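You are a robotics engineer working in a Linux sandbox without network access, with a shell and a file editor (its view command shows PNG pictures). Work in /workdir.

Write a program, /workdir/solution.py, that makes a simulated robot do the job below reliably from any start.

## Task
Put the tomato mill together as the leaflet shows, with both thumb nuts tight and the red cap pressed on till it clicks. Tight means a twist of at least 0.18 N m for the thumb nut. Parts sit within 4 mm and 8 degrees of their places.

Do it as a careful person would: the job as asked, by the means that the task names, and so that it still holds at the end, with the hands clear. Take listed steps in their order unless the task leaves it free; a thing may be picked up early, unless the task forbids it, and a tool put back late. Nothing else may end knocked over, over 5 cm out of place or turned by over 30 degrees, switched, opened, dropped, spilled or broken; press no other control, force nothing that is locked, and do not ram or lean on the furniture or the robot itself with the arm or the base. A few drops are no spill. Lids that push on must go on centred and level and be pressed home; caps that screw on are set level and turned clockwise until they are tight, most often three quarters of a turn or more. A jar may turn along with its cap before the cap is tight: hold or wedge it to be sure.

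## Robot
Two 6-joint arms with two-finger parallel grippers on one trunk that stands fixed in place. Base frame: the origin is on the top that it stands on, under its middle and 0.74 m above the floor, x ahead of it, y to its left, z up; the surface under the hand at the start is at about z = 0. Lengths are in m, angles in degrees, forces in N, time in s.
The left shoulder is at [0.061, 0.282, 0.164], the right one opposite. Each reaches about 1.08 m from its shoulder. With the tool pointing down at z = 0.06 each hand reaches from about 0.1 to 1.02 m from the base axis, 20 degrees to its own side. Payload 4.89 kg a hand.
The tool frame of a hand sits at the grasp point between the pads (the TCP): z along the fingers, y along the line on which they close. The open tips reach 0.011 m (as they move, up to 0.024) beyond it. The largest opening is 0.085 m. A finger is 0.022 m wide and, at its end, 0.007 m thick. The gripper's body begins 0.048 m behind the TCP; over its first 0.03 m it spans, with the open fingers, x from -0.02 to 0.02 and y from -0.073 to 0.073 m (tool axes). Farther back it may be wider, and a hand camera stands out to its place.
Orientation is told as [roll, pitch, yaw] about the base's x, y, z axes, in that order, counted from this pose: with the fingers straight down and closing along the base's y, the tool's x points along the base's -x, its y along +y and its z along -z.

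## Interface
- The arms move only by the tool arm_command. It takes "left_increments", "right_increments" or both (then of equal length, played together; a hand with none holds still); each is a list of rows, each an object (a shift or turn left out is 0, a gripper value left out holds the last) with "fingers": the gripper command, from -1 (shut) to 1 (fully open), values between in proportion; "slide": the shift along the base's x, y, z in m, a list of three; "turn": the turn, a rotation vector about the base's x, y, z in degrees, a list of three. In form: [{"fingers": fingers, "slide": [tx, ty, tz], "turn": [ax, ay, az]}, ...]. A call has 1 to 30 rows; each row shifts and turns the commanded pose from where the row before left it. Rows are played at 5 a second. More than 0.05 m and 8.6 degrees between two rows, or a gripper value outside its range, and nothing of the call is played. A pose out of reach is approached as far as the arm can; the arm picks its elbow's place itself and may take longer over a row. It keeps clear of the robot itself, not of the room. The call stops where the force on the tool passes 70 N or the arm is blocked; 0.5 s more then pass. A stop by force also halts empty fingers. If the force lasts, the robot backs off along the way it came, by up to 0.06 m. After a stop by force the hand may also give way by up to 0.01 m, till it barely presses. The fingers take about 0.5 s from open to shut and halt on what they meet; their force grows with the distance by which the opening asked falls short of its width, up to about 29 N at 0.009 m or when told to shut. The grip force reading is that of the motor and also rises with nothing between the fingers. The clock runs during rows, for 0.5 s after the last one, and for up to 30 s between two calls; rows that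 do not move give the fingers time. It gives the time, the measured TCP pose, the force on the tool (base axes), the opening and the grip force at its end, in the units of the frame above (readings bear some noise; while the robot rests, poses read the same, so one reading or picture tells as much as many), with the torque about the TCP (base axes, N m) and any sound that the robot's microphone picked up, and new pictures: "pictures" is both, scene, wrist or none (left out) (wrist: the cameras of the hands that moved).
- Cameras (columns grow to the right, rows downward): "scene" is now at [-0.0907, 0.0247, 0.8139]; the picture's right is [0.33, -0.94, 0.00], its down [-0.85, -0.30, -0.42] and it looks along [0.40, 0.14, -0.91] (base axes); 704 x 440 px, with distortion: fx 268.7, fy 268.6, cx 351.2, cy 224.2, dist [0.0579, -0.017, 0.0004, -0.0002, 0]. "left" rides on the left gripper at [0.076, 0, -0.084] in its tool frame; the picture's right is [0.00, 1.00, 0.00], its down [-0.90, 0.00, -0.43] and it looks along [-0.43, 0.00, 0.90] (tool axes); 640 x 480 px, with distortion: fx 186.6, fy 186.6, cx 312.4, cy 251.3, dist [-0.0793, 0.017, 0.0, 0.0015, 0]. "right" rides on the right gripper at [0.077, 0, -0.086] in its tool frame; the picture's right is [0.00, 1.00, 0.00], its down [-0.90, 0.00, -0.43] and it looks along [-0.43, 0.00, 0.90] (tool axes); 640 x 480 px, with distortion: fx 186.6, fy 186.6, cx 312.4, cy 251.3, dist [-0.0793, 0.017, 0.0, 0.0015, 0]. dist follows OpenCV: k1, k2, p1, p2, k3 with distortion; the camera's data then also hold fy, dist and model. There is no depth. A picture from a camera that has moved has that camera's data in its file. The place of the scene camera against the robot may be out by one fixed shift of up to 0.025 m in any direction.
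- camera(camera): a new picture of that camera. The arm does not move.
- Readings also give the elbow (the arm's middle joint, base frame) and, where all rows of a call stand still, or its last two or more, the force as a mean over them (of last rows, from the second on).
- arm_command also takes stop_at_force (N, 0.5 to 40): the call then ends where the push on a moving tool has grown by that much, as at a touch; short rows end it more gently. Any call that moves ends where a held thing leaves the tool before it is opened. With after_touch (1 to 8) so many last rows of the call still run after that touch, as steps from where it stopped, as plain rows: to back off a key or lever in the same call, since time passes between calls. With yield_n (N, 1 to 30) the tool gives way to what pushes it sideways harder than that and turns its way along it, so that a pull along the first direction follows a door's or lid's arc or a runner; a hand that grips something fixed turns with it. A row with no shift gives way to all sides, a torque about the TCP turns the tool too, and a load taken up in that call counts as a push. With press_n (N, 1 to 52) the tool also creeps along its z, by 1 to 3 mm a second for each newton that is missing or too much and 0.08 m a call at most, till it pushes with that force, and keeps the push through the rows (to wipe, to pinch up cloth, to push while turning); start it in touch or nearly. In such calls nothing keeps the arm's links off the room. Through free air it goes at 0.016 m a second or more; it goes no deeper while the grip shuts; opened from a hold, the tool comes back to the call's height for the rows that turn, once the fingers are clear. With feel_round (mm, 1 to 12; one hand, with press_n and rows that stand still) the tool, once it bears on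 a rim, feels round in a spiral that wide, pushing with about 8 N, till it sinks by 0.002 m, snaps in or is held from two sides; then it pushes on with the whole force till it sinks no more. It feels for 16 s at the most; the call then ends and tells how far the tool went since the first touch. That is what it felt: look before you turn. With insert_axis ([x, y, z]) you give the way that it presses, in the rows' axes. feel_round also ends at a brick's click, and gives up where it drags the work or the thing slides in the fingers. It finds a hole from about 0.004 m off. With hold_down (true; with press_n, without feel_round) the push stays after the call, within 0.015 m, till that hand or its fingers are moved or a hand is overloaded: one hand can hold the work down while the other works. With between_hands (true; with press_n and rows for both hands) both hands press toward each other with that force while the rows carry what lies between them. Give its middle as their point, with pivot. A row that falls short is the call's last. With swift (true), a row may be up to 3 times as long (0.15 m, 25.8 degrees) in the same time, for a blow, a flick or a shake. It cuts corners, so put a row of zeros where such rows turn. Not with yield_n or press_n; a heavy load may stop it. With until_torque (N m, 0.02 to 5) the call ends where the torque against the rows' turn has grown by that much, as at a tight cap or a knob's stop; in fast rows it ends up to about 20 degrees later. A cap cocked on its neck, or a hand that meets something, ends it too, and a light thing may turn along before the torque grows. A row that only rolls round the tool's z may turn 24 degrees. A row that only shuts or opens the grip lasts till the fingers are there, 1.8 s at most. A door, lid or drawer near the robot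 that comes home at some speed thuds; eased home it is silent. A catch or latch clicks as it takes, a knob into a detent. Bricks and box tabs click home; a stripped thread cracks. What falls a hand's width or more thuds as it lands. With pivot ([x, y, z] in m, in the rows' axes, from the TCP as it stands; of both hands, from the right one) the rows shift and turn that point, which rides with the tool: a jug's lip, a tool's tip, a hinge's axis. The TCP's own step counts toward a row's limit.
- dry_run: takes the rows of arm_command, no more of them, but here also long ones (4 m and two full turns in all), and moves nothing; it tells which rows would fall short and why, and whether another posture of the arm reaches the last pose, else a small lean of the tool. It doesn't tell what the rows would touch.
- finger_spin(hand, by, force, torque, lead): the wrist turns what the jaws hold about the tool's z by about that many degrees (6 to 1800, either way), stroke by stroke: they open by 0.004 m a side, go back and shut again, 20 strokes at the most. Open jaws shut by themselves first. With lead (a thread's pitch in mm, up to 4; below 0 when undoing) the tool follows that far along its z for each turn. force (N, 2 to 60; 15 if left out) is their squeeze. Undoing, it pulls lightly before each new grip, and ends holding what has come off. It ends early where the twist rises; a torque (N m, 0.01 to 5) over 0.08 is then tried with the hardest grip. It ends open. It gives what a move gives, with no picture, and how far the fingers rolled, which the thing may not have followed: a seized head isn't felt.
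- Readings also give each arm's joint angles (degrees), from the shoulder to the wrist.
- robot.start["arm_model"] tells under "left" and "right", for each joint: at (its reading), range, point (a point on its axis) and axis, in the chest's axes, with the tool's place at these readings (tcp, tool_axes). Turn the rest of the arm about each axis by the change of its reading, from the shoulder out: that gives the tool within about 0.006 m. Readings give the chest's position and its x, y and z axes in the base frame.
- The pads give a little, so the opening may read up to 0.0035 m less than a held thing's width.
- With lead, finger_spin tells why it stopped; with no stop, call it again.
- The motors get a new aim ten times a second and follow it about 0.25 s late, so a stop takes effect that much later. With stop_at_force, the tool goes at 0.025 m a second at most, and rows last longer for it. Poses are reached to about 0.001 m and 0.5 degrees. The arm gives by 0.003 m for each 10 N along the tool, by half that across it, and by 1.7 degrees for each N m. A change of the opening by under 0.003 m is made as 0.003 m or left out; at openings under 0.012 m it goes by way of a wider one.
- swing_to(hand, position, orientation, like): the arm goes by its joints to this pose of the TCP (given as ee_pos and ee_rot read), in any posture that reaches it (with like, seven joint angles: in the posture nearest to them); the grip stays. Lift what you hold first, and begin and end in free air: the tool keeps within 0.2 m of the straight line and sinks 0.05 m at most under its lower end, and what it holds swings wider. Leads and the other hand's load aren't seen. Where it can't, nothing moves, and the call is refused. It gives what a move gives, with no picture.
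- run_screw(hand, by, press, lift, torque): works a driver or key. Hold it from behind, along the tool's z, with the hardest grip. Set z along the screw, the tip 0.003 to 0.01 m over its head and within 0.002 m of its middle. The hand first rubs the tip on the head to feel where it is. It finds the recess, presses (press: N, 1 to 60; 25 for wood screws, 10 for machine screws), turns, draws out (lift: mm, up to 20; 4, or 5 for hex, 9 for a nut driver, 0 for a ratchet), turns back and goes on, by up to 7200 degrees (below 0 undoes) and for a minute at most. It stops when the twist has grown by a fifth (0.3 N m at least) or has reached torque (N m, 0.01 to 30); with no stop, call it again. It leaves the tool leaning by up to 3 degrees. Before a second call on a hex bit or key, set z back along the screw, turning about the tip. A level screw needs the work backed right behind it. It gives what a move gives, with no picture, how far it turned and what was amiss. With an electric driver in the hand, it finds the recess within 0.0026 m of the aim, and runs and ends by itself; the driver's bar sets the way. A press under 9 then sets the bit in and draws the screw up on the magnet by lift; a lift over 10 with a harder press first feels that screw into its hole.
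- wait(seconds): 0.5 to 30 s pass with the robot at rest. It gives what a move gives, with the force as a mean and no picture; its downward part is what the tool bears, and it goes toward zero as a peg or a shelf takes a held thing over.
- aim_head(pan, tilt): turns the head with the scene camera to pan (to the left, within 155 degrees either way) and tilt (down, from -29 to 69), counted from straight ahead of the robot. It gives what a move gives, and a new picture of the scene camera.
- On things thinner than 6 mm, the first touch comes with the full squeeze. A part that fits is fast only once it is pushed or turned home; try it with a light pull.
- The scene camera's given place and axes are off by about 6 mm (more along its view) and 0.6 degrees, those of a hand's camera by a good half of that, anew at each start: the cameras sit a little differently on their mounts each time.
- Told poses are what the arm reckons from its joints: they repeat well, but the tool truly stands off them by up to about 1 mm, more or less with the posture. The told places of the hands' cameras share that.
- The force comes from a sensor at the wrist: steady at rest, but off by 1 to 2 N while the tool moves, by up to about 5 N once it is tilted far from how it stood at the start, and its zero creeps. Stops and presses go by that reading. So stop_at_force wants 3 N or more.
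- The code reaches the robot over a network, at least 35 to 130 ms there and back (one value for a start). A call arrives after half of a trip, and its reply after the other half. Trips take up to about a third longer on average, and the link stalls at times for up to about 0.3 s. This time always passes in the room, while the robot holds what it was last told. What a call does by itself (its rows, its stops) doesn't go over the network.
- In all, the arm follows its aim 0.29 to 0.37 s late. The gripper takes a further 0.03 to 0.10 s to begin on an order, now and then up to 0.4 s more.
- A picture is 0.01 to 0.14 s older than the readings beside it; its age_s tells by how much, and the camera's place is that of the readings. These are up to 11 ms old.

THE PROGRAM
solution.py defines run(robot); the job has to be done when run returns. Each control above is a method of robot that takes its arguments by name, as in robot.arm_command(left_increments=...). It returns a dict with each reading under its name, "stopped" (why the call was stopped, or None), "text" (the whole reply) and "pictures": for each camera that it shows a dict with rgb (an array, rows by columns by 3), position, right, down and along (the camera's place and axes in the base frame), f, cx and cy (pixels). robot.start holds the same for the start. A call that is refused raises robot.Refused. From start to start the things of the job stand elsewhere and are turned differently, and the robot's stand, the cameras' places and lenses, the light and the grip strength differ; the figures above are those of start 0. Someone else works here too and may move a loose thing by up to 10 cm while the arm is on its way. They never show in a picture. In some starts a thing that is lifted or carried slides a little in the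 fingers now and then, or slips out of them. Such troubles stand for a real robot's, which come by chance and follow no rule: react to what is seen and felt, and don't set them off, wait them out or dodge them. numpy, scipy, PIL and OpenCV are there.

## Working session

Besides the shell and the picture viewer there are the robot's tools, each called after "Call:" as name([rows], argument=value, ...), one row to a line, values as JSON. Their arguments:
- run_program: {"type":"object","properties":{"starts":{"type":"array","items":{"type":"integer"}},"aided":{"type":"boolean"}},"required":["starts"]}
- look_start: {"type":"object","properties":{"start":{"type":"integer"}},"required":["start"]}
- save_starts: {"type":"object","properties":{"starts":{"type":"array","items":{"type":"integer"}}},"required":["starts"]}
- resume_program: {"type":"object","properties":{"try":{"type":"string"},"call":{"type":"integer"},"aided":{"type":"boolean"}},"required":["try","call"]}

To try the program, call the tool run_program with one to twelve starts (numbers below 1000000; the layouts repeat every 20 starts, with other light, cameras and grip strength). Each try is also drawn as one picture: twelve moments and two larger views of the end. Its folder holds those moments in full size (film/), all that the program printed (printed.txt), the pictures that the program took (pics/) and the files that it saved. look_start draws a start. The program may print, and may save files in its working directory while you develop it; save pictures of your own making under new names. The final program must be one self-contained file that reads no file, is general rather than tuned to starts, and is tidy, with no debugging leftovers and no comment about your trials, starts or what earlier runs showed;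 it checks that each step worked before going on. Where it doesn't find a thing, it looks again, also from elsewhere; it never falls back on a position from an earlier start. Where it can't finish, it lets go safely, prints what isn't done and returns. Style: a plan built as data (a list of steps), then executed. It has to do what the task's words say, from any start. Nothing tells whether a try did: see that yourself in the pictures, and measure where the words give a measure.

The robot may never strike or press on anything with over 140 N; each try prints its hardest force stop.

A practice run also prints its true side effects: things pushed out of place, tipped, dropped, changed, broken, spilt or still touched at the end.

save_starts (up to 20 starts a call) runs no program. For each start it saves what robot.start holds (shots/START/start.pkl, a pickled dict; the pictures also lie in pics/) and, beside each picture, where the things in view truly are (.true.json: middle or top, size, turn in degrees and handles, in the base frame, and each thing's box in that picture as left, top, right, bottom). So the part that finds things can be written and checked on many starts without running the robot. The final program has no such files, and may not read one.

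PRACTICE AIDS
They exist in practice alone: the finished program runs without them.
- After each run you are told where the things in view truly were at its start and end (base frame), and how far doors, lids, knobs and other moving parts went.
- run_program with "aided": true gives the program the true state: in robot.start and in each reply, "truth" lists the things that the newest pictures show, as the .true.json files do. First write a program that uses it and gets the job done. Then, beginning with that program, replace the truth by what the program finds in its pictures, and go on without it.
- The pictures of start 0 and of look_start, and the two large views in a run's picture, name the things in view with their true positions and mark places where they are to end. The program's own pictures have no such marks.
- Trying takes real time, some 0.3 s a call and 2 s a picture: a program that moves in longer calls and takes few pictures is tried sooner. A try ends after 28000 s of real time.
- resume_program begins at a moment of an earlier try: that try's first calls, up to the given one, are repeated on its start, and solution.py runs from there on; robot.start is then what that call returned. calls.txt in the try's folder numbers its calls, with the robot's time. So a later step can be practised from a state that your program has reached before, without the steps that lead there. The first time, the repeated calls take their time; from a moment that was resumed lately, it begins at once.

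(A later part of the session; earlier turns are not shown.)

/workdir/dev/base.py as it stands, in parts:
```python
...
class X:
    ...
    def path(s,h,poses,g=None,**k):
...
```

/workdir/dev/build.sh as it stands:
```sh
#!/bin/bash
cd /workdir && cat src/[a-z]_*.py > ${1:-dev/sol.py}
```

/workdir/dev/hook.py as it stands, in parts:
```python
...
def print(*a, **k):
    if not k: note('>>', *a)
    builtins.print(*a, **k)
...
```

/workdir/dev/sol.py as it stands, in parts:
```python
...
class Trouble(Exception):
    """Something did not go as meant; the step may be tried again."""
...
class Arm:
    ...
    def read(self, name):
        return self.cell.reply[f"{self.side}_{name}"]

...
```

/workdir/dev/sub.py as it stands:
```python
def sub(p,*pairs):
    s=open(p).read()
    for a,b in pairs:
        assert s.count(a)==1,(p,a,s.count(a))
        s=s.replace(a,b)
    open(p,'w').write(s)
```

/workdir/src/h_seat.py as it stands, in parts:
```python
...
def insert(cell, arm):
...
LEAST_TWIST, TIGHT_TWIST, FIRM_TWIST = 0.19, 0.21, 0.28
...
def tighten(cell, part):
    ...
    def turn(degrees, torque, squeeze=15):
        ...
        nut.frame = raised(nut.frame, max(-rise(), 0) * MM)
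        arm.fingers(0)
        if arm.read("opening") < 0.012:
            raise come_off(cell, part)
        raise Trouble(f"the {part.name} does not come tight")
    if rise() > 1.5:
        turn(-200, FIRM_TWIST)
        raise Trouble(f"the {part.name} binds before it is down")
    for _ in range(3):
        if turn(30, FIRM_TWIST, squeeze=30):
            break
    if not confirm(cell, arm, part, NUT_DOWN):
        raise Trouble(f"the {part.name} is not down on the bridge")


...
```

```bash
cd /workdir; for s in 155 162 163; do echo == $s; awk '{d=$2-p; p=$2; if ($4=="finger_spin") printf "%s:%.1fs  ", $1, d}' runs/037_start$s/calls.txt; echo; done; cat dev/hook.py | head -60; cat dev/mk.sh; cat dev/x_res.py
```

```text
== 155
136:52.8s  138:51.9s  141:48.3s  143:14.0s  145:11.5s  183:51.1s  185:53.6s  187:49.9s  189:13.6s  193:5.7s  195:5.6s  
== 162
137:51.7s  141:51.8s  144:48.6s  147:7.0s  150:11.9s  175:51.2s  178:51.5s  181:48.3s  183:11.9s  
== 163
162:51.1s  164:50.7s  167:46.5s  170:5.6s  172:14.2s  174:6.2s  209:51.7s  213:51.4s  215:47.6s  218:6.2s  221:5.9s  224:5.9s  


# ---- development only
import pickle, time, os, glob, sys
np.set_printoptions(precision=2, suppress=True, linewidth=200)
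_N = dict(calls=0, pics=0)
import builtins
def note(*a):
    with open('trace.txt', 'a') as f: builtins.print(*a, file=f)
def print(*a, **k):
    if not k: note('>>', *a)
    builtins.print(*a, **k)
_call, _look = Cell.call, Arm.look
def _state(cell):
    return dict(things={n: (t.kind, t.frame.copy(), t.merit) for n, t in cell.things.items()}, fitted=list(cell.fitted), last={n: (t.kind, t.frame.copy()) for n, t in cell.last_seen.items()},
                arms={s: dict(aim=a.aim, mount=a.mount, parked=a.parked, load=(a.load.kind, a.load.frame) if a.load else None, part=a.part and a.part.name, grasp=a.grasp and (vars(a.grasp.grip), a.grasp.turn, a.grasp.lean, a.grasp.tool, a.grasp.above, a.grasp.depth, a.grasp.fallen)) for s, a in cell.arms.items()})
def _restore(cell, st):
    cell.things = {n: Thing(k, f) for n, (k, f, m) in st['things'].items()}; cell.fitted = st['fitted']; cell.last_seen = {n: Thing(*x) for n, x in st.get('last', {}).items()}
    for s, a in cell.arms.items():
        d = st['arms'][s]; a.aim, a.mount, a.parked = d['aim'], d['mount'], d['parked']; a.load = Thing(*d['load']) if d['load'] else None; a.part = {p.name: p for p in PARTS}.get(d.get('part')); a.grasp = d['grasp'] and Grasp(Grip(**d['grasp'][0]), *(d['grasp'][1:] + (0.005, False))[:6], a)
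def call(self, name, **k):
    pickle.dump(_state(self), open('st%04d.pkl' % _N['calls'], 'wb'))
    r = _call(self, name, **k); _N['calls'] += 1; self.last = r
    if 'left_ee_pos' in r:
        for sd, a in self.arms.items():
            if sd + '_increments' in k or k.get('hand') == sd:
                rows = k.get(sd + '_increments', []); T = a.tool
                print(_N['calls'], '%.1f' % r['clock'], sd[0], len(rows), 'd', np.sum([x.get('slide', [0, 0, 0]) for x in rows], 0) * 1000, np.sum([x.get('turn', [0, 0, 0]) for x in rows], 0), 'at', T[:3, 3] * 1000, r[sd + '_ee_rot'], 'F', r[sd + '_wrist_force'], 'M', r[sd + '_moment'], 'op %.1f' % (r[sd + '_opening'] * 1000), {x: y for x, y in k.items() if 'incr' not in x}, file=open('log.txt', 'a'))
    if r['stopped'] or 'out of reach' in r['text'] or 'heard' in r or name not in ('arm_command', 'camera') or 'press_n' in k:
        lines = [l for l in r['text'].split('\n') if not l.startswith(('left_', 'right_', 'chest', 'head p', 'clock', 'picture', 'left joints', 'right joints'))]
        note('   [%d t=%.0f] %s' % (_N['calls'], self.reply['clock'], ' / '.join(lines).replace('the force on the tool changed by as much as was asked','touch').split('; the commanded')[0][:300]))
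    return r
def look(self):
    v = _look(self); r = self.cell.last
    pickle.dump(dict(pic=r['pictures'][self.side], cam=self.side, read={k: x for k, x in self.cell.reply.items() if k not in ('pictures', 'truth')},
                     truth=r.get('truth'), state=_state(self.cell)), open('s%04d.pkl' % _N['calls'], 'wb'))
    return v
Cell.call, Arm.look = call, look
def _trace(owner, name, after=None):
    f = getattr(owner, name) if not isinstance(owner, dict) else owner[name]
    def g(*a, **k):
        r = f(*a, **k)
        note('[%d] %s' % (_N['calls'], after(r, *a)))
        return r
    setattr(owner, name, g) if not isinstance(owner, dict) else owner.__setitem__(name, g)
def _d(f): return '%s yaw %.2f tilt %.1f' % (f[:3, 3] * 1000, yaw_of(f), tilt_of(f))
_trace(Cell, 'recheck', lambda r, c, v, n: 'recheck %s %s m%.2f' % (n, _d(r.frame), r.merit))
_trace(Cell, 'survey', lambda r, c, n: 'survey cpu %.0f ' % time.process_time() + '; '.join('%s %s m%.2f' % (n, np.round(t.frame[:3, 3] * 1000), t.merit) for n, t in c.things.items()))
_trace(globals(), 'choose_grasp', lambda g, c, s: 'grasp %s %s %s turn %d lean %d cost %.1f' % (s.name, g.arm.side, g.grip.at, g.turn, g.lean, g.cost) + ' slant %.0f depth %.1f' % (np.degrees(np.arcsin(-g.tool[2, 0])), g.depth * 1000) + ' FALLEN' * g.fallen)
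_trace(globals(), 'pick', lambda a, c, s: 'picked %s opening %.1f t=%.0f held %s' % (s.name, a.read('opening') * 1000, c.reply['clock'], _d(pose(axes=FINGERS_DOWN) @ a.load.frame)))
_trace(globals(), 'measure', lambda h, c, a, v: 'measure held %s m%.2f | bowl %s m%.2f%s' % (_d(pose(axes=FINGERS_DOWN) @ a.load.frame), merit(v[-1:], Thing(a.load.kind, v[-1].load.frame), c.obstacles()), _d(c.things['bowl'].frame), c.things['bowl'].merit, ' | onto ' + _d(inverse(c.things['bowl'].frame) @ c.things['paddle'].frame) if a.part.guide else ''))
_trace(globals(), 'sink', lambda r, a, h: 'sink %s short %.1f off %s F %s' % (a.part.name, r, (a.tool - h)[:2, 3] * 1000, a.read('wrist_force')))
_trace(globals(), 'let_down', lambda r, a, h: 'let_down %s off %s' % (r, (a.tool - h)[:3, 3] * 1000))
_home_in = home_in
def home_in(*a, **k):
    _N['thing'] = _home_in(*a, **k); return _N['thing']
_trace(globals(), 'on_seat', lambda r, c, s, v, h: 'on_seat %s %s views %d %s m%.2f bowl m%.2f t=%.0f' % (s.name, r, len(v), _d(inverse(c.things['bowl'].frame) @ _N['thing'].frame), _N['thing'].merit, c.things['bowl'].merit, c.reply['clock']))
_trace(Cell, 'search', lambda r, c, n: 'search %s %s m%.2f' % (n, _d(c.things[n].frame), c.things[n].merit))
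_trace(globals(), 'set_down', lambda r, c, a: 'set_down %s %s tool tilt %.0f' % (a.part.name, _d((c.things.get(a.part.name) or c.last_seen[a.part.name]).frame), tilt_of(a.tool @ pose(axes=FINGERS_DOWN))))
_trace(globals(), 'find_fallen', lambda r, v, k, t, p: 'fallen? %s at %s views %d -> %s' % (k, p * 1000, len(v), r and '%s m%.2f' % (_d(r.frame), r.merit)))
#!/bin/bash
# dev build: sources + hooks (+ optional extra file)
cd /workdir && dev/build.sh && cat dev/sol.py dev/hook.py $1 > solution.py && python3 -c "import ast;ast.parse(open('solution.py').read())"

def run(robot):
    cell=resume(robot,'035_start141',123)
    recover(cell)
    for step in PLAN[5:6]:
        print(step.words,carry_out(cell,step))
```

```bash
cd /workdir; cp solution.py bak/solution_037.py; sed -n 205,232p runs/037_start163/calls.txt; cat > solution.py <<'E'
def brief(r):
    return " / ".join(l for l in r["text"].split("\n") if not l.startswith(("left_", "right_", "chest", "head p", "picture", "left j", "right j")))[:600]


def run(robot):
    r = robot.start
    print("START", brief(r))
    side = min(("left", "right"), key=lambda s: r[s + "_ee_pos"][2])
    print(side, r[side + "_ee_pos"], r[side + "_ee_rot"], r[side + "_opening"])
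    for k in range(6):
        r = robot.finger_spin(hand=side, by=30, lead=1.0, torque=0.28, force=30)
        print(k, brief(r), r[side + "_ee_pos"])
        if "twist" in (r["stopped"] or ""):
            break
E
```

```text
205 575.0 s arm_command
206 575.9 s arm_command
207 576.9 s arm_command
208 577.9 s arm_command
209 629.6 s finger_spin
210 632.4 s arm_command
211 633.3 s arm_command
212 634.3 s arm_command
213 685.7 s finger_spin
214 688.5 s arm_command
215 736.1 s finger_spin
216 737.2 s arm_command
217 738.2 s arm_command
218 744.4 s finger_spin
219 745.9 s arm_command
220 746.9 s arm_command
221 752.8 s finger_spin
222 754.3 s arm_command
223 755.2 s arm_command
224 761.1 s finger_spin
225 762.5 s arm_command
226 763.8 s arm_command
227 764.0 s camera
228 766.2 s arm_command
229 770.1 s arm_command
230 770.2 s camera
231 773.4 s arm_command
232 774.5 s arm_command
```

Call:
resume_program(try="037_start163", call=215)

```text
start 163: the program ran to its end; ended at 748 s after 1 calls; force stops 0; side effects: none; picture: runs/038_start163/film.png
truly, at the start (base frame, m): sieve plate middle [0.177, 0.287, 0.01], turned 2.0 degrees; mill paddle middle [0.391, 0.154, 0.044], turned 9.0 degrees; coil spring middle [0.231, 0.426, 0.016], turned -137.0 degrees; mill bridge middle [0.192, -0.126, 0.016], turned -12.0 degrees; mill crank middle [0.243, -0.257, 0.023], turned -84.0 degrees; thumb nut middle [0.35, -0.241, 0.008], turned -124.0 degrees; thumb nut middle [0.109, -0.232, 0.008], turned 64.0 degrees; crank cap middle [0.358, 0.372, 0.009], turned 112.0 degrees; leaflet middle [0.579, -0.021, 0.133], turned -87.0 degrees; mill bowl middle [0.24, 0.05, 0.077], turned -90.0 degrees; paddle holder middle [0.335, 0.255, 0.014],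 turned -90.0 degrees
truly, at the end (base frame, m): sieve plate middle [0.239, 0.05, 0.08], turned -28.0 degrees; mill paddle middle [0.239, 0.05, 0.12], turned -90.0 degrees; coil spring middle [0.238, 0.05, 0.113], turned 163.0 degrees; mill bridge middle [0.239, 0.049, 0.134], turned 90.0 degrees; mill crank middle [0.243, -0.257, 0.023], turned -84.0 degrees; thumb nut middle [0.239, -0.052, 0.146], turned -112.0 degrees; thumb nut middle [0.24, 0.152, 0.146], turned 92.0 degrees; crank cap middle [0.358, 0.372, 0.009], turned 112.0 degrees; mill bowl middle [0.239, 0.05, 0.077], turned -90.0 degrees; paddle holder middle [0.335, 0.255, 0.014], turned -90.0 degrees; bridge holder middle [0.192, -0.126, 0.006], turned -102.0 degrees; leaflet middle [0.579, -0.021, 0.133], turned -87.0 degrees
START clock: 736.1 / fingers rolled: 565.0 / strokes: 6 / stopped: the twist at the wrist rose to the torque asked for
left [0.2395, 0.1513, 0.1675] [0.4, -0.4, -15.3] 0.0377
0 clock: 747.5 / fingers rolled: 1.0 / strokes: 2 / stopped: the twist at the wrist rose to the torque asked for [0.2395, 0.1513, 0.1676]
```

Call:
resume_program(try="037_start163", call=224)

```text
start 163: the program ran to its end; ended at 772 s after 1 calls; force stops 0; side effects: none; picture: runs/039_start163/film.png
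truly, at the start (base frame, m): sieve plate middle [0.177, 0.287, 0.01], turned 2.0 degrees; mill paddle middle [0.391, 0.154, 0.044], turned 9.0 degrees; coil spring middle [0.231, 0.426, 0.016], turned -137.0 degrees; mill bridge middle [0.192, -0.126, 0.016], turned -12.0 degrees; mill crank middle [0.243, -0.257, 0.023], turned -84.0 degrees; thumb nut middle [0.35, -0.241, 0.008], turned -124.0 degrees; thumb nut middle [0.109, -0.232, 0.008], turned 64.0 degrees; crank cap middle [0.358, 0.372, 0.009], turned 112.0 degrees; leaflet middle [0.579, -0.021, 0.133], turned -87.0 degrees; mill bowl middle [0.24, 0.05, 0.077], turned -90.0 degrees; paddle holder middle [0.335, 0.255, 0.014], turned -90.0 degrees
truly, at the end (base frame, m): sieve plate middle [0.239, 0.05, 0.08], turned -28.0 degrees; mill paddle middle [0.239, 0.05, 0.12], turned -90.0 degrees; coil spring middle [0.238, 0.05, 0.113], turned 163.0 degrees; mill bridge middle [0.239, 0.049, 0.134], turned 90.0 degrees; mill crank middle [0.243, -0.257, 0.023], turned -84.0 degrees; thumb nut middle [0.239, -0.052, 0.146], turned -112.0 degrees; thumb nut middle [0.239, 0.152, 0.146], turned 94.0 degrees; crank cap middle [0.358, 0.372, 0.009], turned 112.0 degrees; mill bowl middle [0.239, 0.05, 0.077], turned -90.0 degrees; paddle holder middle [0.335, 0.255, 0.014], turned -90.0 degrees; bridge holder middle [0.192, -0.126, 0.006], turned -102.0 degrees; leaflet middle [0.579, -0.021, 0.133], turned -87.0 degrees
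START clock: 761.1 / fingers rolled: 30.0 / strokes: 1
left [0.2397, 0.1511, 0.1684] [-0.1, 0.2, -59.9] 0.0377
0 clock: 772.4 / fingers rolled: 1.0 / strokes: 2 / stopped: the twist at the wrist rose to the torque asked for [0.2395, 0.151, 0.1684]
```

Call:
resume_program(try="037_start155", call=195)

```text
start 155: the program ran to its end; ended at 720 s after 1 calls; force stops 0; side effects: none; picture: runs/040_start155/film.png
truly, at the start (base frame, m): sieve plate middle [0.068, 0.179, 0.01], turned 52.0 degrees; mill paddle middle [0.418, 0.165, 0.052], turned 81.0 degrees; coil spring middle [0.306, 0.31, 0.016], turned -111.0 degrees; mill bridge middle [0.388, -0.265, 0.016], turned -15.0 degrees; mill crank middle [0.302, -0.422, 0.023], turned -134.0 degrees; thumb nut middle [0.416, -0.019, 0.008], turned -74.0 degrees; thumb nut middle [0.219, -0.24, 0.008], turned -9.0 degrees; crank cap middle [0.222, 0.152, 0.009], turned 124.0 degrees; leaflet middle [0.604, 0.069, 0.133], turned -89.0 degrees; bridge holder middle [0.388, -0.265, 0.006], turned -105.0 degrees; paddle holder middle [0.368, 0.175, 0.014], turned -98.0 degrees; mill bowl middle [0.29, -0.05, 0.077], turned -90.0 degrees
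truly, at the end (base frame, m): sieve plate middle [0.289, -0.05, 0.08], turned 67.0 degrees; mill paddle middle [0.289, -0.05, 0.12], turned -89.0 degrees; coil spring middle [0.289, -0.05, 0.113], turned -155.0 degrees; mill bridge middle [0.29, -0.051, 0.134], turned -90.0 degrees; mill crank middle [0.302, -0.422, 0.023], turned -134.0 degrees; thumb nut middle [0.289, 0.052, 0.146], turned -3.0 degrees; thumb nut middle [0.29, -0.152, 0.146], turned -24.0 degrees; crank cap middle [0.222, 0.152, 0.009], turned 124.0 degrees; mill bowl middle [0.289, -0.05, 0.077], turned -90.0 degrees; paddle holder middle [0.368, 0.175, 0.014], turned -98.0 degrees; leaflet middle [0.604, 0.069, 0.133], turned -89.0 degrees; bridge holder middle [0.388, -0.265, 0.006], turned -105.0 degrees
START clock: 708.1 / fingers rolled: 30.0 / strokes: 1
left [0.2897, 0.0512, 0.1683] [0.3, 0.1, -70.1] 0.0376
0 clock: 720.3 / fingers rolled: 0.0 / strokes: 2 / stopped: the twist at the wrist rose to the torque asked for [0.2897, 0.0512, 0.1683]
```

```bash
cd /workdir; grep -n -A6 '"nut"' src/c_shapes.py | head -30; sed -i 's/by=30, lead=1.0/by=90, lead=1.0/' solution.py
```

```text
178:    "nut": Shape([Round("brass", (5, 16), 12, 3.6), Round("brass", (0, 5), 7.2, 3.6, shows="tbBs")], 2),
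179-    "crank": Shape([Block("pale", (-12, 12), (-12, 12), (0, 10.3), square=4.4),
180-                    Block("pale", (12, 76), (-6.75, 6.75), (0, 5)),
181-                    Round("wood", (5, 28), (9, 12.3), at=(68, 0), shows="s"),
182-                    Round("wood", (28, 46), (12.3, 8), at=(68, 0), shows="ts")], 2.5),
183-    "cap": Shape([Round("red", (0, 13.7), 10.8, 3.6, shows="tbBs"), Round("red", (13.7, 18), (10.8, 7.8), shows="ts")], 2),
184-    "paddle holder": Shape([Round("wood", (0, 6), 45, shows="tb"), Round("wood", (6, 28), 10, 4.5, shows="tTs")], 3),
```

Call:
resume_program(try="037_start163", call=217)

```text
start 163: the program ran to its end; ended at 754 s after 1 calls; force stops 0; side effects: none; picture: runs/041_start163/film.png
truly, at the start (base frame, m): sieve plate middle [0.177, 0.287, 0.01], turned 2.0 degrees; mill paddle middle [0.391, 0.154, 0.044], turned 9.0 degrees; coil spring middle [0.231, 0.426, 0.016], turned -137.0 degrees; mill bridge middle [0.192, -0.126, 0.016], turned -12.0 degrees; mill crank middle [0.243, -0.257, 0.023], turned -84.0 degrees; thumb nut middle [0.35, -0.241, 0.008], turned -124.0 degrees; thumb nut middle [0.109, -0.232, 0.008], turned 64.0 degrees; crank cap middle [0.358, 0.372, 0.009], turned 112.0 degrees; leaflet middle [0.579, -0.021, 0.133], turned -87.0 degrees; mill bowl middle [0.24, 0.05, 0.077], turned -90.0 degrees; paddle holder middle [0.335, 0.255, 0.014], turned -90.0 degrees
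truly, at the end (base frame, m): sieve plate middle [0.239, 0.05, 0.08], turned -28.0 degrees; mill paddle middle [0.239, 0.05, 0.12], turned -90.0 degrees; coil spring middle [0.238, 0.05, 0.113], turned 163.0 degrees; mill bridge middle [0.239, 0.049, 0.134], turned 90.0 degrees; mill crank middle [0.243, -0.257, 0.023], turned -84.0 degrees; thumb nut middle [0.239, -0.052, 0.146], turned -112.0 degrees; thumb nut middle [0.239, 0.152, 0.146], turned 91.0 degrees; crank cap middle [0.358, 0.372, 0.009], turned 112.0 degrees; mill bowl middle [0.239, 0.05, 0.077], turned -90.0 degrees; paddle holder middle [0.335, 0.255, 0.014], turned -90.0 degrees; bridge holder middle [0.192, -0.126, 0.006], turned -102.0 degrees; leaflet middle [0.579, -0.021, 0.133], turned -87.0 degrees
START clock: 738.2
left [0.2395, 0.1512, 0.1674] [0.1, 0.0, -29.7] 0.0377
0 clock: 753.9 / fingers rolled: 57.0 / strokes: 2 / stopped: the twist at the wrist rose to the torque asked for [0.2394, 0.1515, 0.1671]
```

```bash
cd /workdir; python3 - <<'E'
import sys; sys.path.insert(0,'dev')
from sub import sub
sub('src/h_seat.py', ("""    for _ in range(3):
        if turn(30, FIRM_TWIST, squeeze=30):
            break
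""", """    if not any(turn(90, twist, squeeze=30) for twist in (FIRM_TWIST, TIGHT_TWIST, LEAST_TWIST)):
        raise Trouble(f"the {part.name} does not bear the twist")
"""))
E
dev/build.sh solution.py; diff solution.py bak/solution_037.py; python3 -c "import ast;ast.parse(open('solution.py').read())"
```

```text
1853,1854c1853,1855
<     if not any(turn(90, twist, squeeze=30) for twist in (FIRM_TWIST, TIGHT_TWIST, LEAST_TWIST)):
<         raise Trouble(f"the {part.name} does not bear the twist")
---
>     for _ in range(3):
>         if turn(30, FIRM_TWIST, squeeze=30):
>             break
```

Call:
run_program(starts=[166,167,168,169,170,171,172,173,174,175,176,177])

```text
start 166: the program ran to its end; ended at 907 s after 305 calls; force stops 0; side effects: none; picture: runs/042_start166/film.png
truly, at the start (base frame, m): sieve plate middle [0.083, 0.25, 0.01], turned 26.0 degrees; mill paddle middle [0.457, 0.119, 0.044], turned 172.0 degrees; coil spring middle [0.221, 0.376, 0.016], turned 124.0 degrees; mill bridge middle [0.315, -0.127, 0.016], turned -1.0 degrees; mill crank middle [0.234, -0.425, 0.023], turned 32.0 degrees; thumb nut middle [0.262, -0.204, 0.008], turned 69.0 degrees; thumb nut middle [0.309, -0.289, 0.008], turned 157.0 degrees; crank cap middle [0.386, 0.365, 0.009], turned -1.0 degrees; mill bowl middle [0.29, 0.05, 0.077], turned -90.0 degrees; leaflet middle [0.642, 0.146, 0.133], turned -94.0 degrees; paddle holder middle [0.385, 0.255, 0.014], turned -90.0 degrees
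truly, at the end (base frame, m): sieve plate middle [0.289, 0.05, 0.08], turned -6.0 degrees; mill paddle middle [0.289, 0.05, 0.12], turned -90.0 degrees; coil spring middle [0.29, 0.05, 0.113], turned 56.0 degrees; mill bridge middle [0.29, 0.05, 0.134], turned 90.0 degrees; mill crank middle [0.289, 0.015, 0.164], turned -90.0 degrees; thumb nut middle [0.289, -0.053, 0.146], turned 52.0 degrees; thumb nut middle [0.29, 0.151, 0.146], turned -157.0 degrees; crank cap middle [0.289, 0.049, 0.164], turned -19.0 degrees
Trouble in 'lay the sieve plate in the bowl': it slipped out of the fingers.
Trouble in 'lay the bridge over the shaft and the studs': it slipped out of the fingers.
The tomato mill is put together.

start 167: the program ran to its end; ended at 763 s after 245 calls; force stops 0; side effects: none; picture: runs/042_start167/film.png
truly, at the start (base frame, m): sieve plate middle [0.271, 0.199, 0.01], turned 173.0 degrees; mill paddle middle [0.526, 0.254, 0.043], turned 68.0 degrees; coil spring middle [0.479, 0.032, 0.016], turned 17.0 degrees; mill bridge middle [0.385, -0.186, 0.016], turned 16.0 degrees; mill crank middle [0.352, -0.317, 0.023], turned 91.0 degrees; thumb nut middle [0.442, -0.366, 0.008], turned -30.0 degrees; thumb nut middle [0.519, -0.352, 0.008], turned -65.0 degrees; crank cap middle [0.423, 0.336, 0.009], turned -166.0 degrees; leaflet middle [0.688, -0.063, 0.133], turned -88.0 degrees; mill bowl middle [0.34, 0.0, 0.077], turned -90.0 degrees; paddle holder middle [0.457, 0.205, 0.014], turned -107.0 degrees; bridge holder middle [0.385, -0.186, 0.006], turned -74.0 degrees
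truly, at the end (base frame, m): sieve plate middle [0.34, 0.0, 0.08], turned 143.0 degrees; mill paddle middle [0.34, -0.001, 0.12], turned -90.0 degrees; coil spring middle [0.34, 0.0, 0.113], turned 106.0 degrees; mill bridge middle [0.341, -0.001, 0.134], turned -90.0 degrees; mill crank middle [0.34, -0.036, 0.164], turned -90.0 degrees; thumb nut middle [0.34, 0.102, 0.146], turned -27.0 degrees; thumb nut middle [0.34, -0.102, 0.146], turned -83.0 degrees; crank cap middle [0.34, -0.001, 0.164], turned 89.0 degrees
The tomato mill is put together.

start 168: the program ran to its end; ended at 1009 s after 413 calls; force stops 0; side effects: none; picture: runs/042_start168/film.png
truly, at the start (base frame, m): sieve plate middle [0.169, 0.248, 0.01], turned -102.0 degrees; mill paddle middle [0.552, 0.422, 0.044], turned -92.0 degrees; coil spring middle [0.302, 0.444, 0.016], turned -29.0 degrees; mill bridge middle [0.265, -0.072, 0.016], turned 9.0 degrees; mill crank middle [0.452, -0.314, 0.023], turned -102.0 degrees; thumb nut middle [0.363, -0.24, 0.008], turned -32.0 degrees; thumb nut middle [0.375, -0.167, 0.008], turned 63.0 degrees; crank cap middle [0.373, 0.312, 0.009], turned -47.0 degrees; paddle holder middle [0.459, 0.352, 0.014], turned -105.0 degrees; leaflet middle [0.652, 0.021, 0.133], turned -98.0 degrees; mill bowl middle [0.34, 0.1, 0.077], turned -90.0 degrees; bridge holder middle [0.265, -0.072, 0.006], turned -81.0 degrees
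truly, at the end (base frame, m): sieve plate middle [0.34, 0.1, 0.08], turned -131.0 degrees; mill paddle middle [0.34, 0.1, 0.12], turned -89.0 degrees; coil spring middle [0.34, 0.099, 0.113], turned -88.0 degrees; mill bridge middle [0.34, 0.099, 0.134], turned -90.0 degrees; mill crank middle [0.341, 0.065, 0.164], turned -89.0 degrees; thumb nut middle [0.339, 0.202, 0.146], turned -6.0 degrees; thumb nut middle [0.34, -0.002, 0.146], turned 50.0 degrees; crank cap middle [0.34, 0.1, 0.164], turned -47.0 degrees
Trouble in 'lay the bridge over the shaft and the studs': the bridge does not go home.
The tomato mill is put together.

start 169: the program ran to its end; ended at 859 s after 276 calls; force stops 0; side effects: none; picture: runs/042_start169/film.png
truly, at the start (base frame, m): sieve plate middle [0.15, 0.288, 0.01], turned -103.0 degrees; mill paddle middle [0.368, 0.504, 0.044], turned 13.0 degrees; coil spring middle [0.306, 0.305, 0.016], turned -91.0 degrees; mill bridge middle [0.331, -0.083, 0.016], turned 17.0 degrees; mill crank middle [0.134, -0.193, 0.023], turned 73.0 degrees; thumb nut middle [0.345, -0.265, 0.008], turned 94.0 degrees; thumb nut middle [0.435, -0.213, 0.008], turned -149.0 degrees; crank cap middle [0.207, 0.441, 0.009], turned -136.0 degrees; leaflet middle [0.654, 0.03, 0.133], turned -103.0 degrees; bridge holder middle [0.331, -0.083, 0.006], turned -73.0 degrees; mill bowl middle [0.34, 0.1, 0.077], turned -90.0 degrees
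truly, at the end (base frame, m): sieve plate middle [0.341, 0.1, 0.08], turned -157.0 degrees; mill paddle middle [0.341, 0.099, 0.12], turned -91.0 degrees; coil spring middle [0.341, 0.098, 0.113], turned -104.0 degrees; mill bridge middle [0.34, 0.1, 0.134], turned 90.0 degrees; mill crank middle [0.34, 0.064, 0.164], turned -91.0 degrees; thumb nut middle [0.34, -0.002, 0.146], turned 123.0 degrees; thumb nut middle [0.34, 0.202, 0.146], turned -112.0 degrees; crank cap middle [0.341, 0.099, 0.164], turned 30.0 degrees
The tomato mill is put together.

start 170: the program ran to its end; ended at 780 s after 253 calls; force stops 0; side effects: none; picture: runs/042_start170/film.png
truly, at the start (base frame, m): sieve plate middle [0.112, 0.14, 0.01], turned -25.0 degrees; mill paddle middle [0.369, 0.168, 0.051], turned 97.0 degrees; coil spring middle [0.207, 0.254, 0.016], turned 124.0 degrees; mill bridge middle [0.314, -0.226, 0.016], turned 4.0 degrees; mill crank middle [0.112, -0.267, 0.023], turned -97.0 degrees; thumb nut middle [0.468, -0.224, 0.008], turned 12.0 degrees; thumb nut middle [0.354, -0.301, 0.008], turned 35.0 degrees; crank cap middle [0.349, 0.306, 0.009], turned -25.0 degrees; mill bowl middle [0.29, -0.05, 0.077], turned -90.0 degrees; leaflet middle [0.632, -0.172, 0.133], turned -90.0 degrees; paddle holder middle [0.368, 0.202, 0.014], turned -80.0 degrees
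truly, at the end (base frame, m): sieve plate middle [0.29, -0.05, 0.08], turned -23.0 degrees; mill paddle middle [0.289, -0.05, 0.12], turned -89.0 degrees; coil spring middle [0.289, -0.05, 0.113], turned 139.0 degrees; mill bridge middle [0.29, -0.05, 0.134], turned -90.0 degrees; mill crank middle [0.289, -0.085, 0.164], turned -89.0 degrees; thumb nut middle [0.289, 0.052, 0.146], turned -6.0 degrees; thumb nut middle [0.29, -0.152, 0.146], turned 18.0 degrees; crank cap middle [0.289, -0.05, 0.164], turned -25.0 degrees
The tomato mill is put together.

start 171: the program ran to its end; ended at 907 s after 302 calls; force stops 0; side effects: none; picture: runs/042_start171/film.png
truly, at the start (base frame, m): sieve plate middle [0.154, 0.271, 0.01], turned -163.0 degrees; mill paddle middle [0.507, 0.425, 0.044], turned -101.0 degrees; coil spring middle [0.361, 0.53, 0.016], turned -89.0 degrees; mill bridge middle [0.277, -0.031, 0.016], turned -5.0 degrees; mill crank middle [0.493, 0.082, 0.023], turned 9.0 degrees; thumb nut middle [0.45, -0.163, 0.008], turned 148.0 degrees; thumb nut middle [0.341, -0.133, 0.008], turned 35.0 degrees; crank cap middle [0.243, 0.447, 0.009], turned -142.0 degrees; paddle holder middle [0.404, 0.379, 0.014], turned -114.0 degrees; mill bowl middle [0.343, 0.149, 0.077], turned -92.0 degrees; leaflet middle [0.684, 0.104, 0.133], turned -81.0 degrees
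truly, at the end (base frame, m): sieve plate middle [0.343, 0.149, 0.08], turned 126.0 degrees; mill paddle middle [0.343, 0.149, 0.12], turned -92.0 degrees; coil spring middle [0.343, 0.149, 0.113], turned -150.0 degrees; mill bridge middle [0.342, 0.149, 0.134], turned -91.0 degrees; mill crank middle [0.342, 0.114, 0.164], turned -92.0 degrees; thumb nut middle [0.341, 0.047, 0.146], turned 155.0 degrees; thumb nut middle [0.345, 0.251, 0.146], turned 58.0 degrees; crank cap middle [0.343, 0.149, 0.164], turned 20.0 degrees
Trouble in 'lay the sieve plate in the bowl': the sieve is not between the fingers.
Trouble in 'put the first thumb nut on its stud': it slipped out of the fingers.
The tomato mill is put together.

start 172: the program ran to its end; ended at 825 s after 256 calls; force stops 0; side effects: none; picture: runs/042_start172/film.png
truly, at the start (base frame, m): sieve plate middle [0.101, 0.208, 0.01], turned -70.0 degrees; mill paddle middle [0.357, 0.372, 0.044], turned 91.0 degrees; coil spring middle [0.193, 0.087, 0.016], turned 75.0 degrees; mill bridge middle [0.391, -0.182, 0.016], turned 0.0 degrees; mill crank middle [0.229, -0.281, 0.023], turned -48.0 degrees; thumb nut middle [0.483, -0.245, 0.008], turned -107.0 degrees; thumb nut middle [0.555, -0.033, 0.008], turned 49.0 degrees; crank cap middle [0.489, 0.104, 0.009], turned 72.0 degrees; leaflet middle [0.698, -0.118, 0.133], turned -90.0 degrees; paddle holder middle [0.435, 0.205, 0.014], turned -90.0 degrees; bridge holder middle [0.391, -0.182, 0.006], turned -90.0 degrees
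truly, at the end (base frame, m): sieve plate middle [0.34, 0.0, 0.08], turned -101.0 degrees; mill paddle middle [0.339, 0.0, 0.12], turned -90.0 degrees; coil spring middle [0.339, -0.001, 0.113], turned 105.0 degrees; mill bridge middle [0.34, 0.0, 0.134], turned 90.0 degrees; mill crank middle [0.34, -0.035, 0.164], turned -89.0 degrees; thumb nut middle [0.339, -0.102, 0.146], turned -102.0 degrees; thumb nut middle [0.34, 0.102, 0.146], turned 51.0 degrees; crank cap middle [0.339, 0.0, 0.164], turned 85.0 degrees
The tomato mill is put together.

start 173: the program ran to its end; ended at 916 s after 318 calls; force stops 0; side effects: none; picture: runs/042_start173/film.png
truly, at the start (base frame, m): sieve plate middle [0.135, 0.246, 0.01], turned -91.0 degrees; mill paddle middle [0.38, 0.235, 0.044], turned -52.0 degrees; coil spring middle [0.16, 0.105, 0.016], turned -15.0 degrees; mill bridge middle [0.291, -0.189, 0.016], turned -10.0 degrees; mill crank middle [0.48, -0.019, 0.023], turned -85.0 degrees; thumb nut middle [0.516, -0.183, 0.008], turned 165.0 degrees; thumb nut middle [0.165, -0.278, 0.008], turned 180.0 degrees; crank cap middle [0.469, 0.09, 0.009], turned -155.0 degrees; paddle holder middle [0.442, 0.222, 0.014], turned -96.0 degrees; mill bowl middle [0.34, 0.0, 0.077], turned -90.0 degrees; leaflet middle [0.707, 0.002, 0.133], turned -90.0 degrees; bridge holder middle [0.291, -0.189, 0.006], turned -100.0 degrees
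truly, at the end (base frame, m): sieve plate middle [0.339, 0.0, 0.08], turned -112.0 degrees; mill paddle middle [0.339, 0.0, 0.12], turned -91.0 degrees; coil spring middle [0.338, 0.0, 0.113], turned -44.0 degrees; mill bridge middle [0.34, 0.0, 0.134], turned 90.0 degrees; mill crank middle [0.339, -0.035, 0.164], turned -91.0 degrees; thumb nut middle [0.339, 0.102, 0.146], turned 160.0 degrees; thumb nut middle [0.34, -0.102, 0.146], turned -173.0 degrees; crank cap middle [0.339, 0.0, 0.164], turned -35.0 degrees
Trouble in 'lay the sieve plate in the bowl': it slipped out of the fingers.
The tomato mill is put together.

start 174: the program ran to its end; ended at 910 s after 288 calls; force stops 0; side effects: none; picture: runs/042_start174/film.png
truly, at the start (base frame, m): sieve plate middle [0.117, 0.212, 0.01], turned -90.0 degrees; mill paddle middle [0.37, 0.246, 0.059], turned -78.0 degrees; coil spring middle [0.413, 0.099, 0.016], turned -61.0 degrees; mill bridge middle [0.369, -0.188, 0.016], turned -18.0 degrees; mill crank middle [0.094, -0.274, 0.023], turned 73.0 degrees; thumb nut middle [0.384, -0.329, 0.008], turned -163.0 degrees; thumb nut middle [0.315, -0.28, 0.008], turned 76.0 degrees; crank cap middle [0.252, 0.314, 0.009], turned 52.0 degrees; leaflet middle [0.606, 0.025, 0.133], turned -88.0 degrees; mill bowl middle [0.29, 0.0, 0.077], turned -90.0 degrees; bridge holder middle [0.369, -0.188, 0.006], turned -108.0 degrees; paddle holder middle [0.37, 0.246, 0.014], turned -78.0 degrees
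truly, at the end (base frame, m): sieve plate middle [0.29, -0.001, 0.08], turned -119.0 degrees; mill paddle middle [0.289, -0.001, 0.12], turned -91.0 degrees; coil spring middle [0.289, -0.001, 0.113], turned 158.0 degrees; mill bridge middle [0.289, -0.001, 0.134], turned 89.0 degrees; mill crank middle [0.289, -0.036, 0.164], turned -90.0 degrees; thumb nut middle [0.29, 0.102, 0.146], turned -111.0 degrees; thumb nut middle [0.289, -0.102, 0.146], turned 89.0 degrees; crank cap middle [0.289, -0.001, 0.164], turned 84.0 degrees
Trouble in 'put the cap on the shaft': it slipped out of the fingers.
The tomato mill is put together.

start 175: the program ran to its end; ended at 917 s after 313 calls; force stops 0; side effects: none; picture: runs/042_start175/film.png
truly, at the start (base frame, m): sieve plate middle [0.069, 0.179, 0.01], turned 52.0 degrees; mill paddle middle [0.418, 0.165, 0.052], turned 81.0 degrees; coil spring middle [0.306, 0.31, 0.016], turned -111.0 degrees; mill bridge middle [0.388, -0.266, 0.016], turned -15.0 degrees; mill crank middle [0.302, -0.422, 0.023], turned -134.0 degrees; thumb nut middle [0.416, -0.019, 0.008], turned -74.0 degrees; thumb nut middle [0.219, -0.241, 0.008], turned -9.0 degrees; crank cap middle [0.222, 0.152, 0.009], turned 124.0 degrees; leaflet middle [0.604, 0.069, 0.133], turned -89.0 degrees; paddle holder middle [0.368, 0.175, 0.014], turned -98.0 degrees; mill bowl middle [0.29, -0.05, 0.077], turned -90.0 degrees; bridge holder middle [0.388, -0.266, 0.006], turned -105.0 degrees
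truly, at the end (base frame, m): sieve plate middle [0.289, -0.051, 0.08], turned 67.0 degrees; mill paddle middle [0.29, -0.051, 0.12], turned -89.0 degrees; coil spring middle [0.289, -0.051, 0.113], turned -170.0 degrees; mill bridge middle [0.29, -0.051, 0.134], turned -90.0 degrees; mill crank middle [0.29, -0.086, 0.164], turned -89.0 degrees; thumb nut middle [0.289, 0.052, 0.146], turned 5.0 degrees; thumb nut middle [0.29, -0.152, 0.146], turned -23.0 degrees; crank cap middle [0.29, -0.051, 0.164], turned 63.0 degrees
Trouble in 'put the crank on the shaft': it slipped out of the fingers.
Trouble in 'put the crank on the shaft': it slipped out of the fingers.
The tomato mill is put together.

start 176: the program ran to its end; ended at 903 s after 355 calls; force stops 0; side effects: none; picture: runs/042_start176/film.png
truly, at the start (base frame, m): sieve plate middle [0.192, 0.381, 0.01], turned -93.0 degrees; mill paddle middle [0.457, 0.292, 0.044], turned 162.0 degrees; coil spring middle [0.148, 0.193, 0.016], turned -131.0 degrees; mill bridge middle [0.319, -0.076, 0.016], turned -14.0 degrees; mill crank middle [0.217, -0.298, 0.023], turned -99.0 degrees; thumb nut middle [0.433, -0.214, 0.008], turned 91.0 degrees; thumb nut middle [0.265, -0.195, 0.008], turned 168.0 degrees; crank cap middle [0.337, 0.458, 0.009], turned 43.0 degrees; leaflet middle [0.639, 0.058, 0.133], turned -90.0 degrees; mill bowl middle [0.34, 0.1, 0.077], turned -90.0 degrees; bridge holder middle [0.319, -0.076, 0.006], turned -104.0 degrees; paddle holder middle [0.387, 0.298, 0.014], turned -130.0 degrees
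truly, at the end (base frame, m): sieve plate middle [0.34, 0.101, 0.08], turned 157.0 degrees; mill paddle middle [0.34, 0.1, 0.12], turned -88.0 degrees; coil spring middle [0.34, 0.101, 0.113], turned -159.0 degrees; mill bridge middle [0.341, 0.1, 0.134], turned 90.0 degrees; mill crank middle [0.341, 0.065, 0.164], turned -89.0 degrees; thumb nut middle [0.341, 0.202, 0.146], turned 110.0 degrees; thumb nut middle [0.34, -0.002, 0.146], turned -174.0 degrees; crank cap middle [0.34, 0.1, 0.164], turned 14.0 degrees
The tomato mill is put together.

start 177: the program ran to its end; ended at 830 s after 283 calls; force stops 0; side effects: none; picture: runs/042_start177/film.png
truly, at the start (base frame, m): sieve plate middle [0.339, 0.241, 0.01], turned 62.0 degrees; mill paddle middle [0.542, 0.318, 0.044], turned -85.0 degrees; coil spring middle [0.243, 0.404, 0.016], turned -104.0 degrees; mill bridge middle [0.399, -0.229, 0.016], turned -32.0 degrees; mill crank middle [0.487, -0.067, 0.023], turned 120.0 degrees; thumb nut middle [0.124, -0.078, 0.008], turned -113.0 degrees; thumb nut middle [0.184, -0.284, 0.008], turned -138.0 degrees; crank cap middle [0.464, 0.422, 0.009], turned -131.0 degrees; leaflet middle [0.679, -0.007, 0.133], turned -94.0 degrees; mill bowl middle [0.34, 0.0, 0.077], turned -90.0 degrees; bridge holder middle [0.399, -0.229, 0.006], turned -122.0 degrees; paddle holder middle [0.484, 0.197, 0.014], turned -77.0 degrees
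truly, at the end (base frame, m): sieve plate middle [0.34, 0.001, 0.08], turned 31.0 degrees; mill paddle middle [0.34, 0.0, 0.12], turned -87.0 degrees; coil spring middle [0.339, 0.001, 0.113], turned -120.0 degrees; mill bridge middle [0.34, -0.001, 0.134], turned -90.0 degrees; mill crank middle [0.341, -0.035, 0.164], turned -87.0 degrees; thumb nut middle [0.34, 0.102, 0.146], turned -62.0 degrees; thumb nut middle [0.34, -0.102, 0.146], turned -129.0 degrees; crank cap middle [0.34, 0.0, 0.164], turned -148.0 degrees
Trouble in 'put the second thumb nut on its stud': it slipped out of the fingers.
The tomato mill is put together.
```

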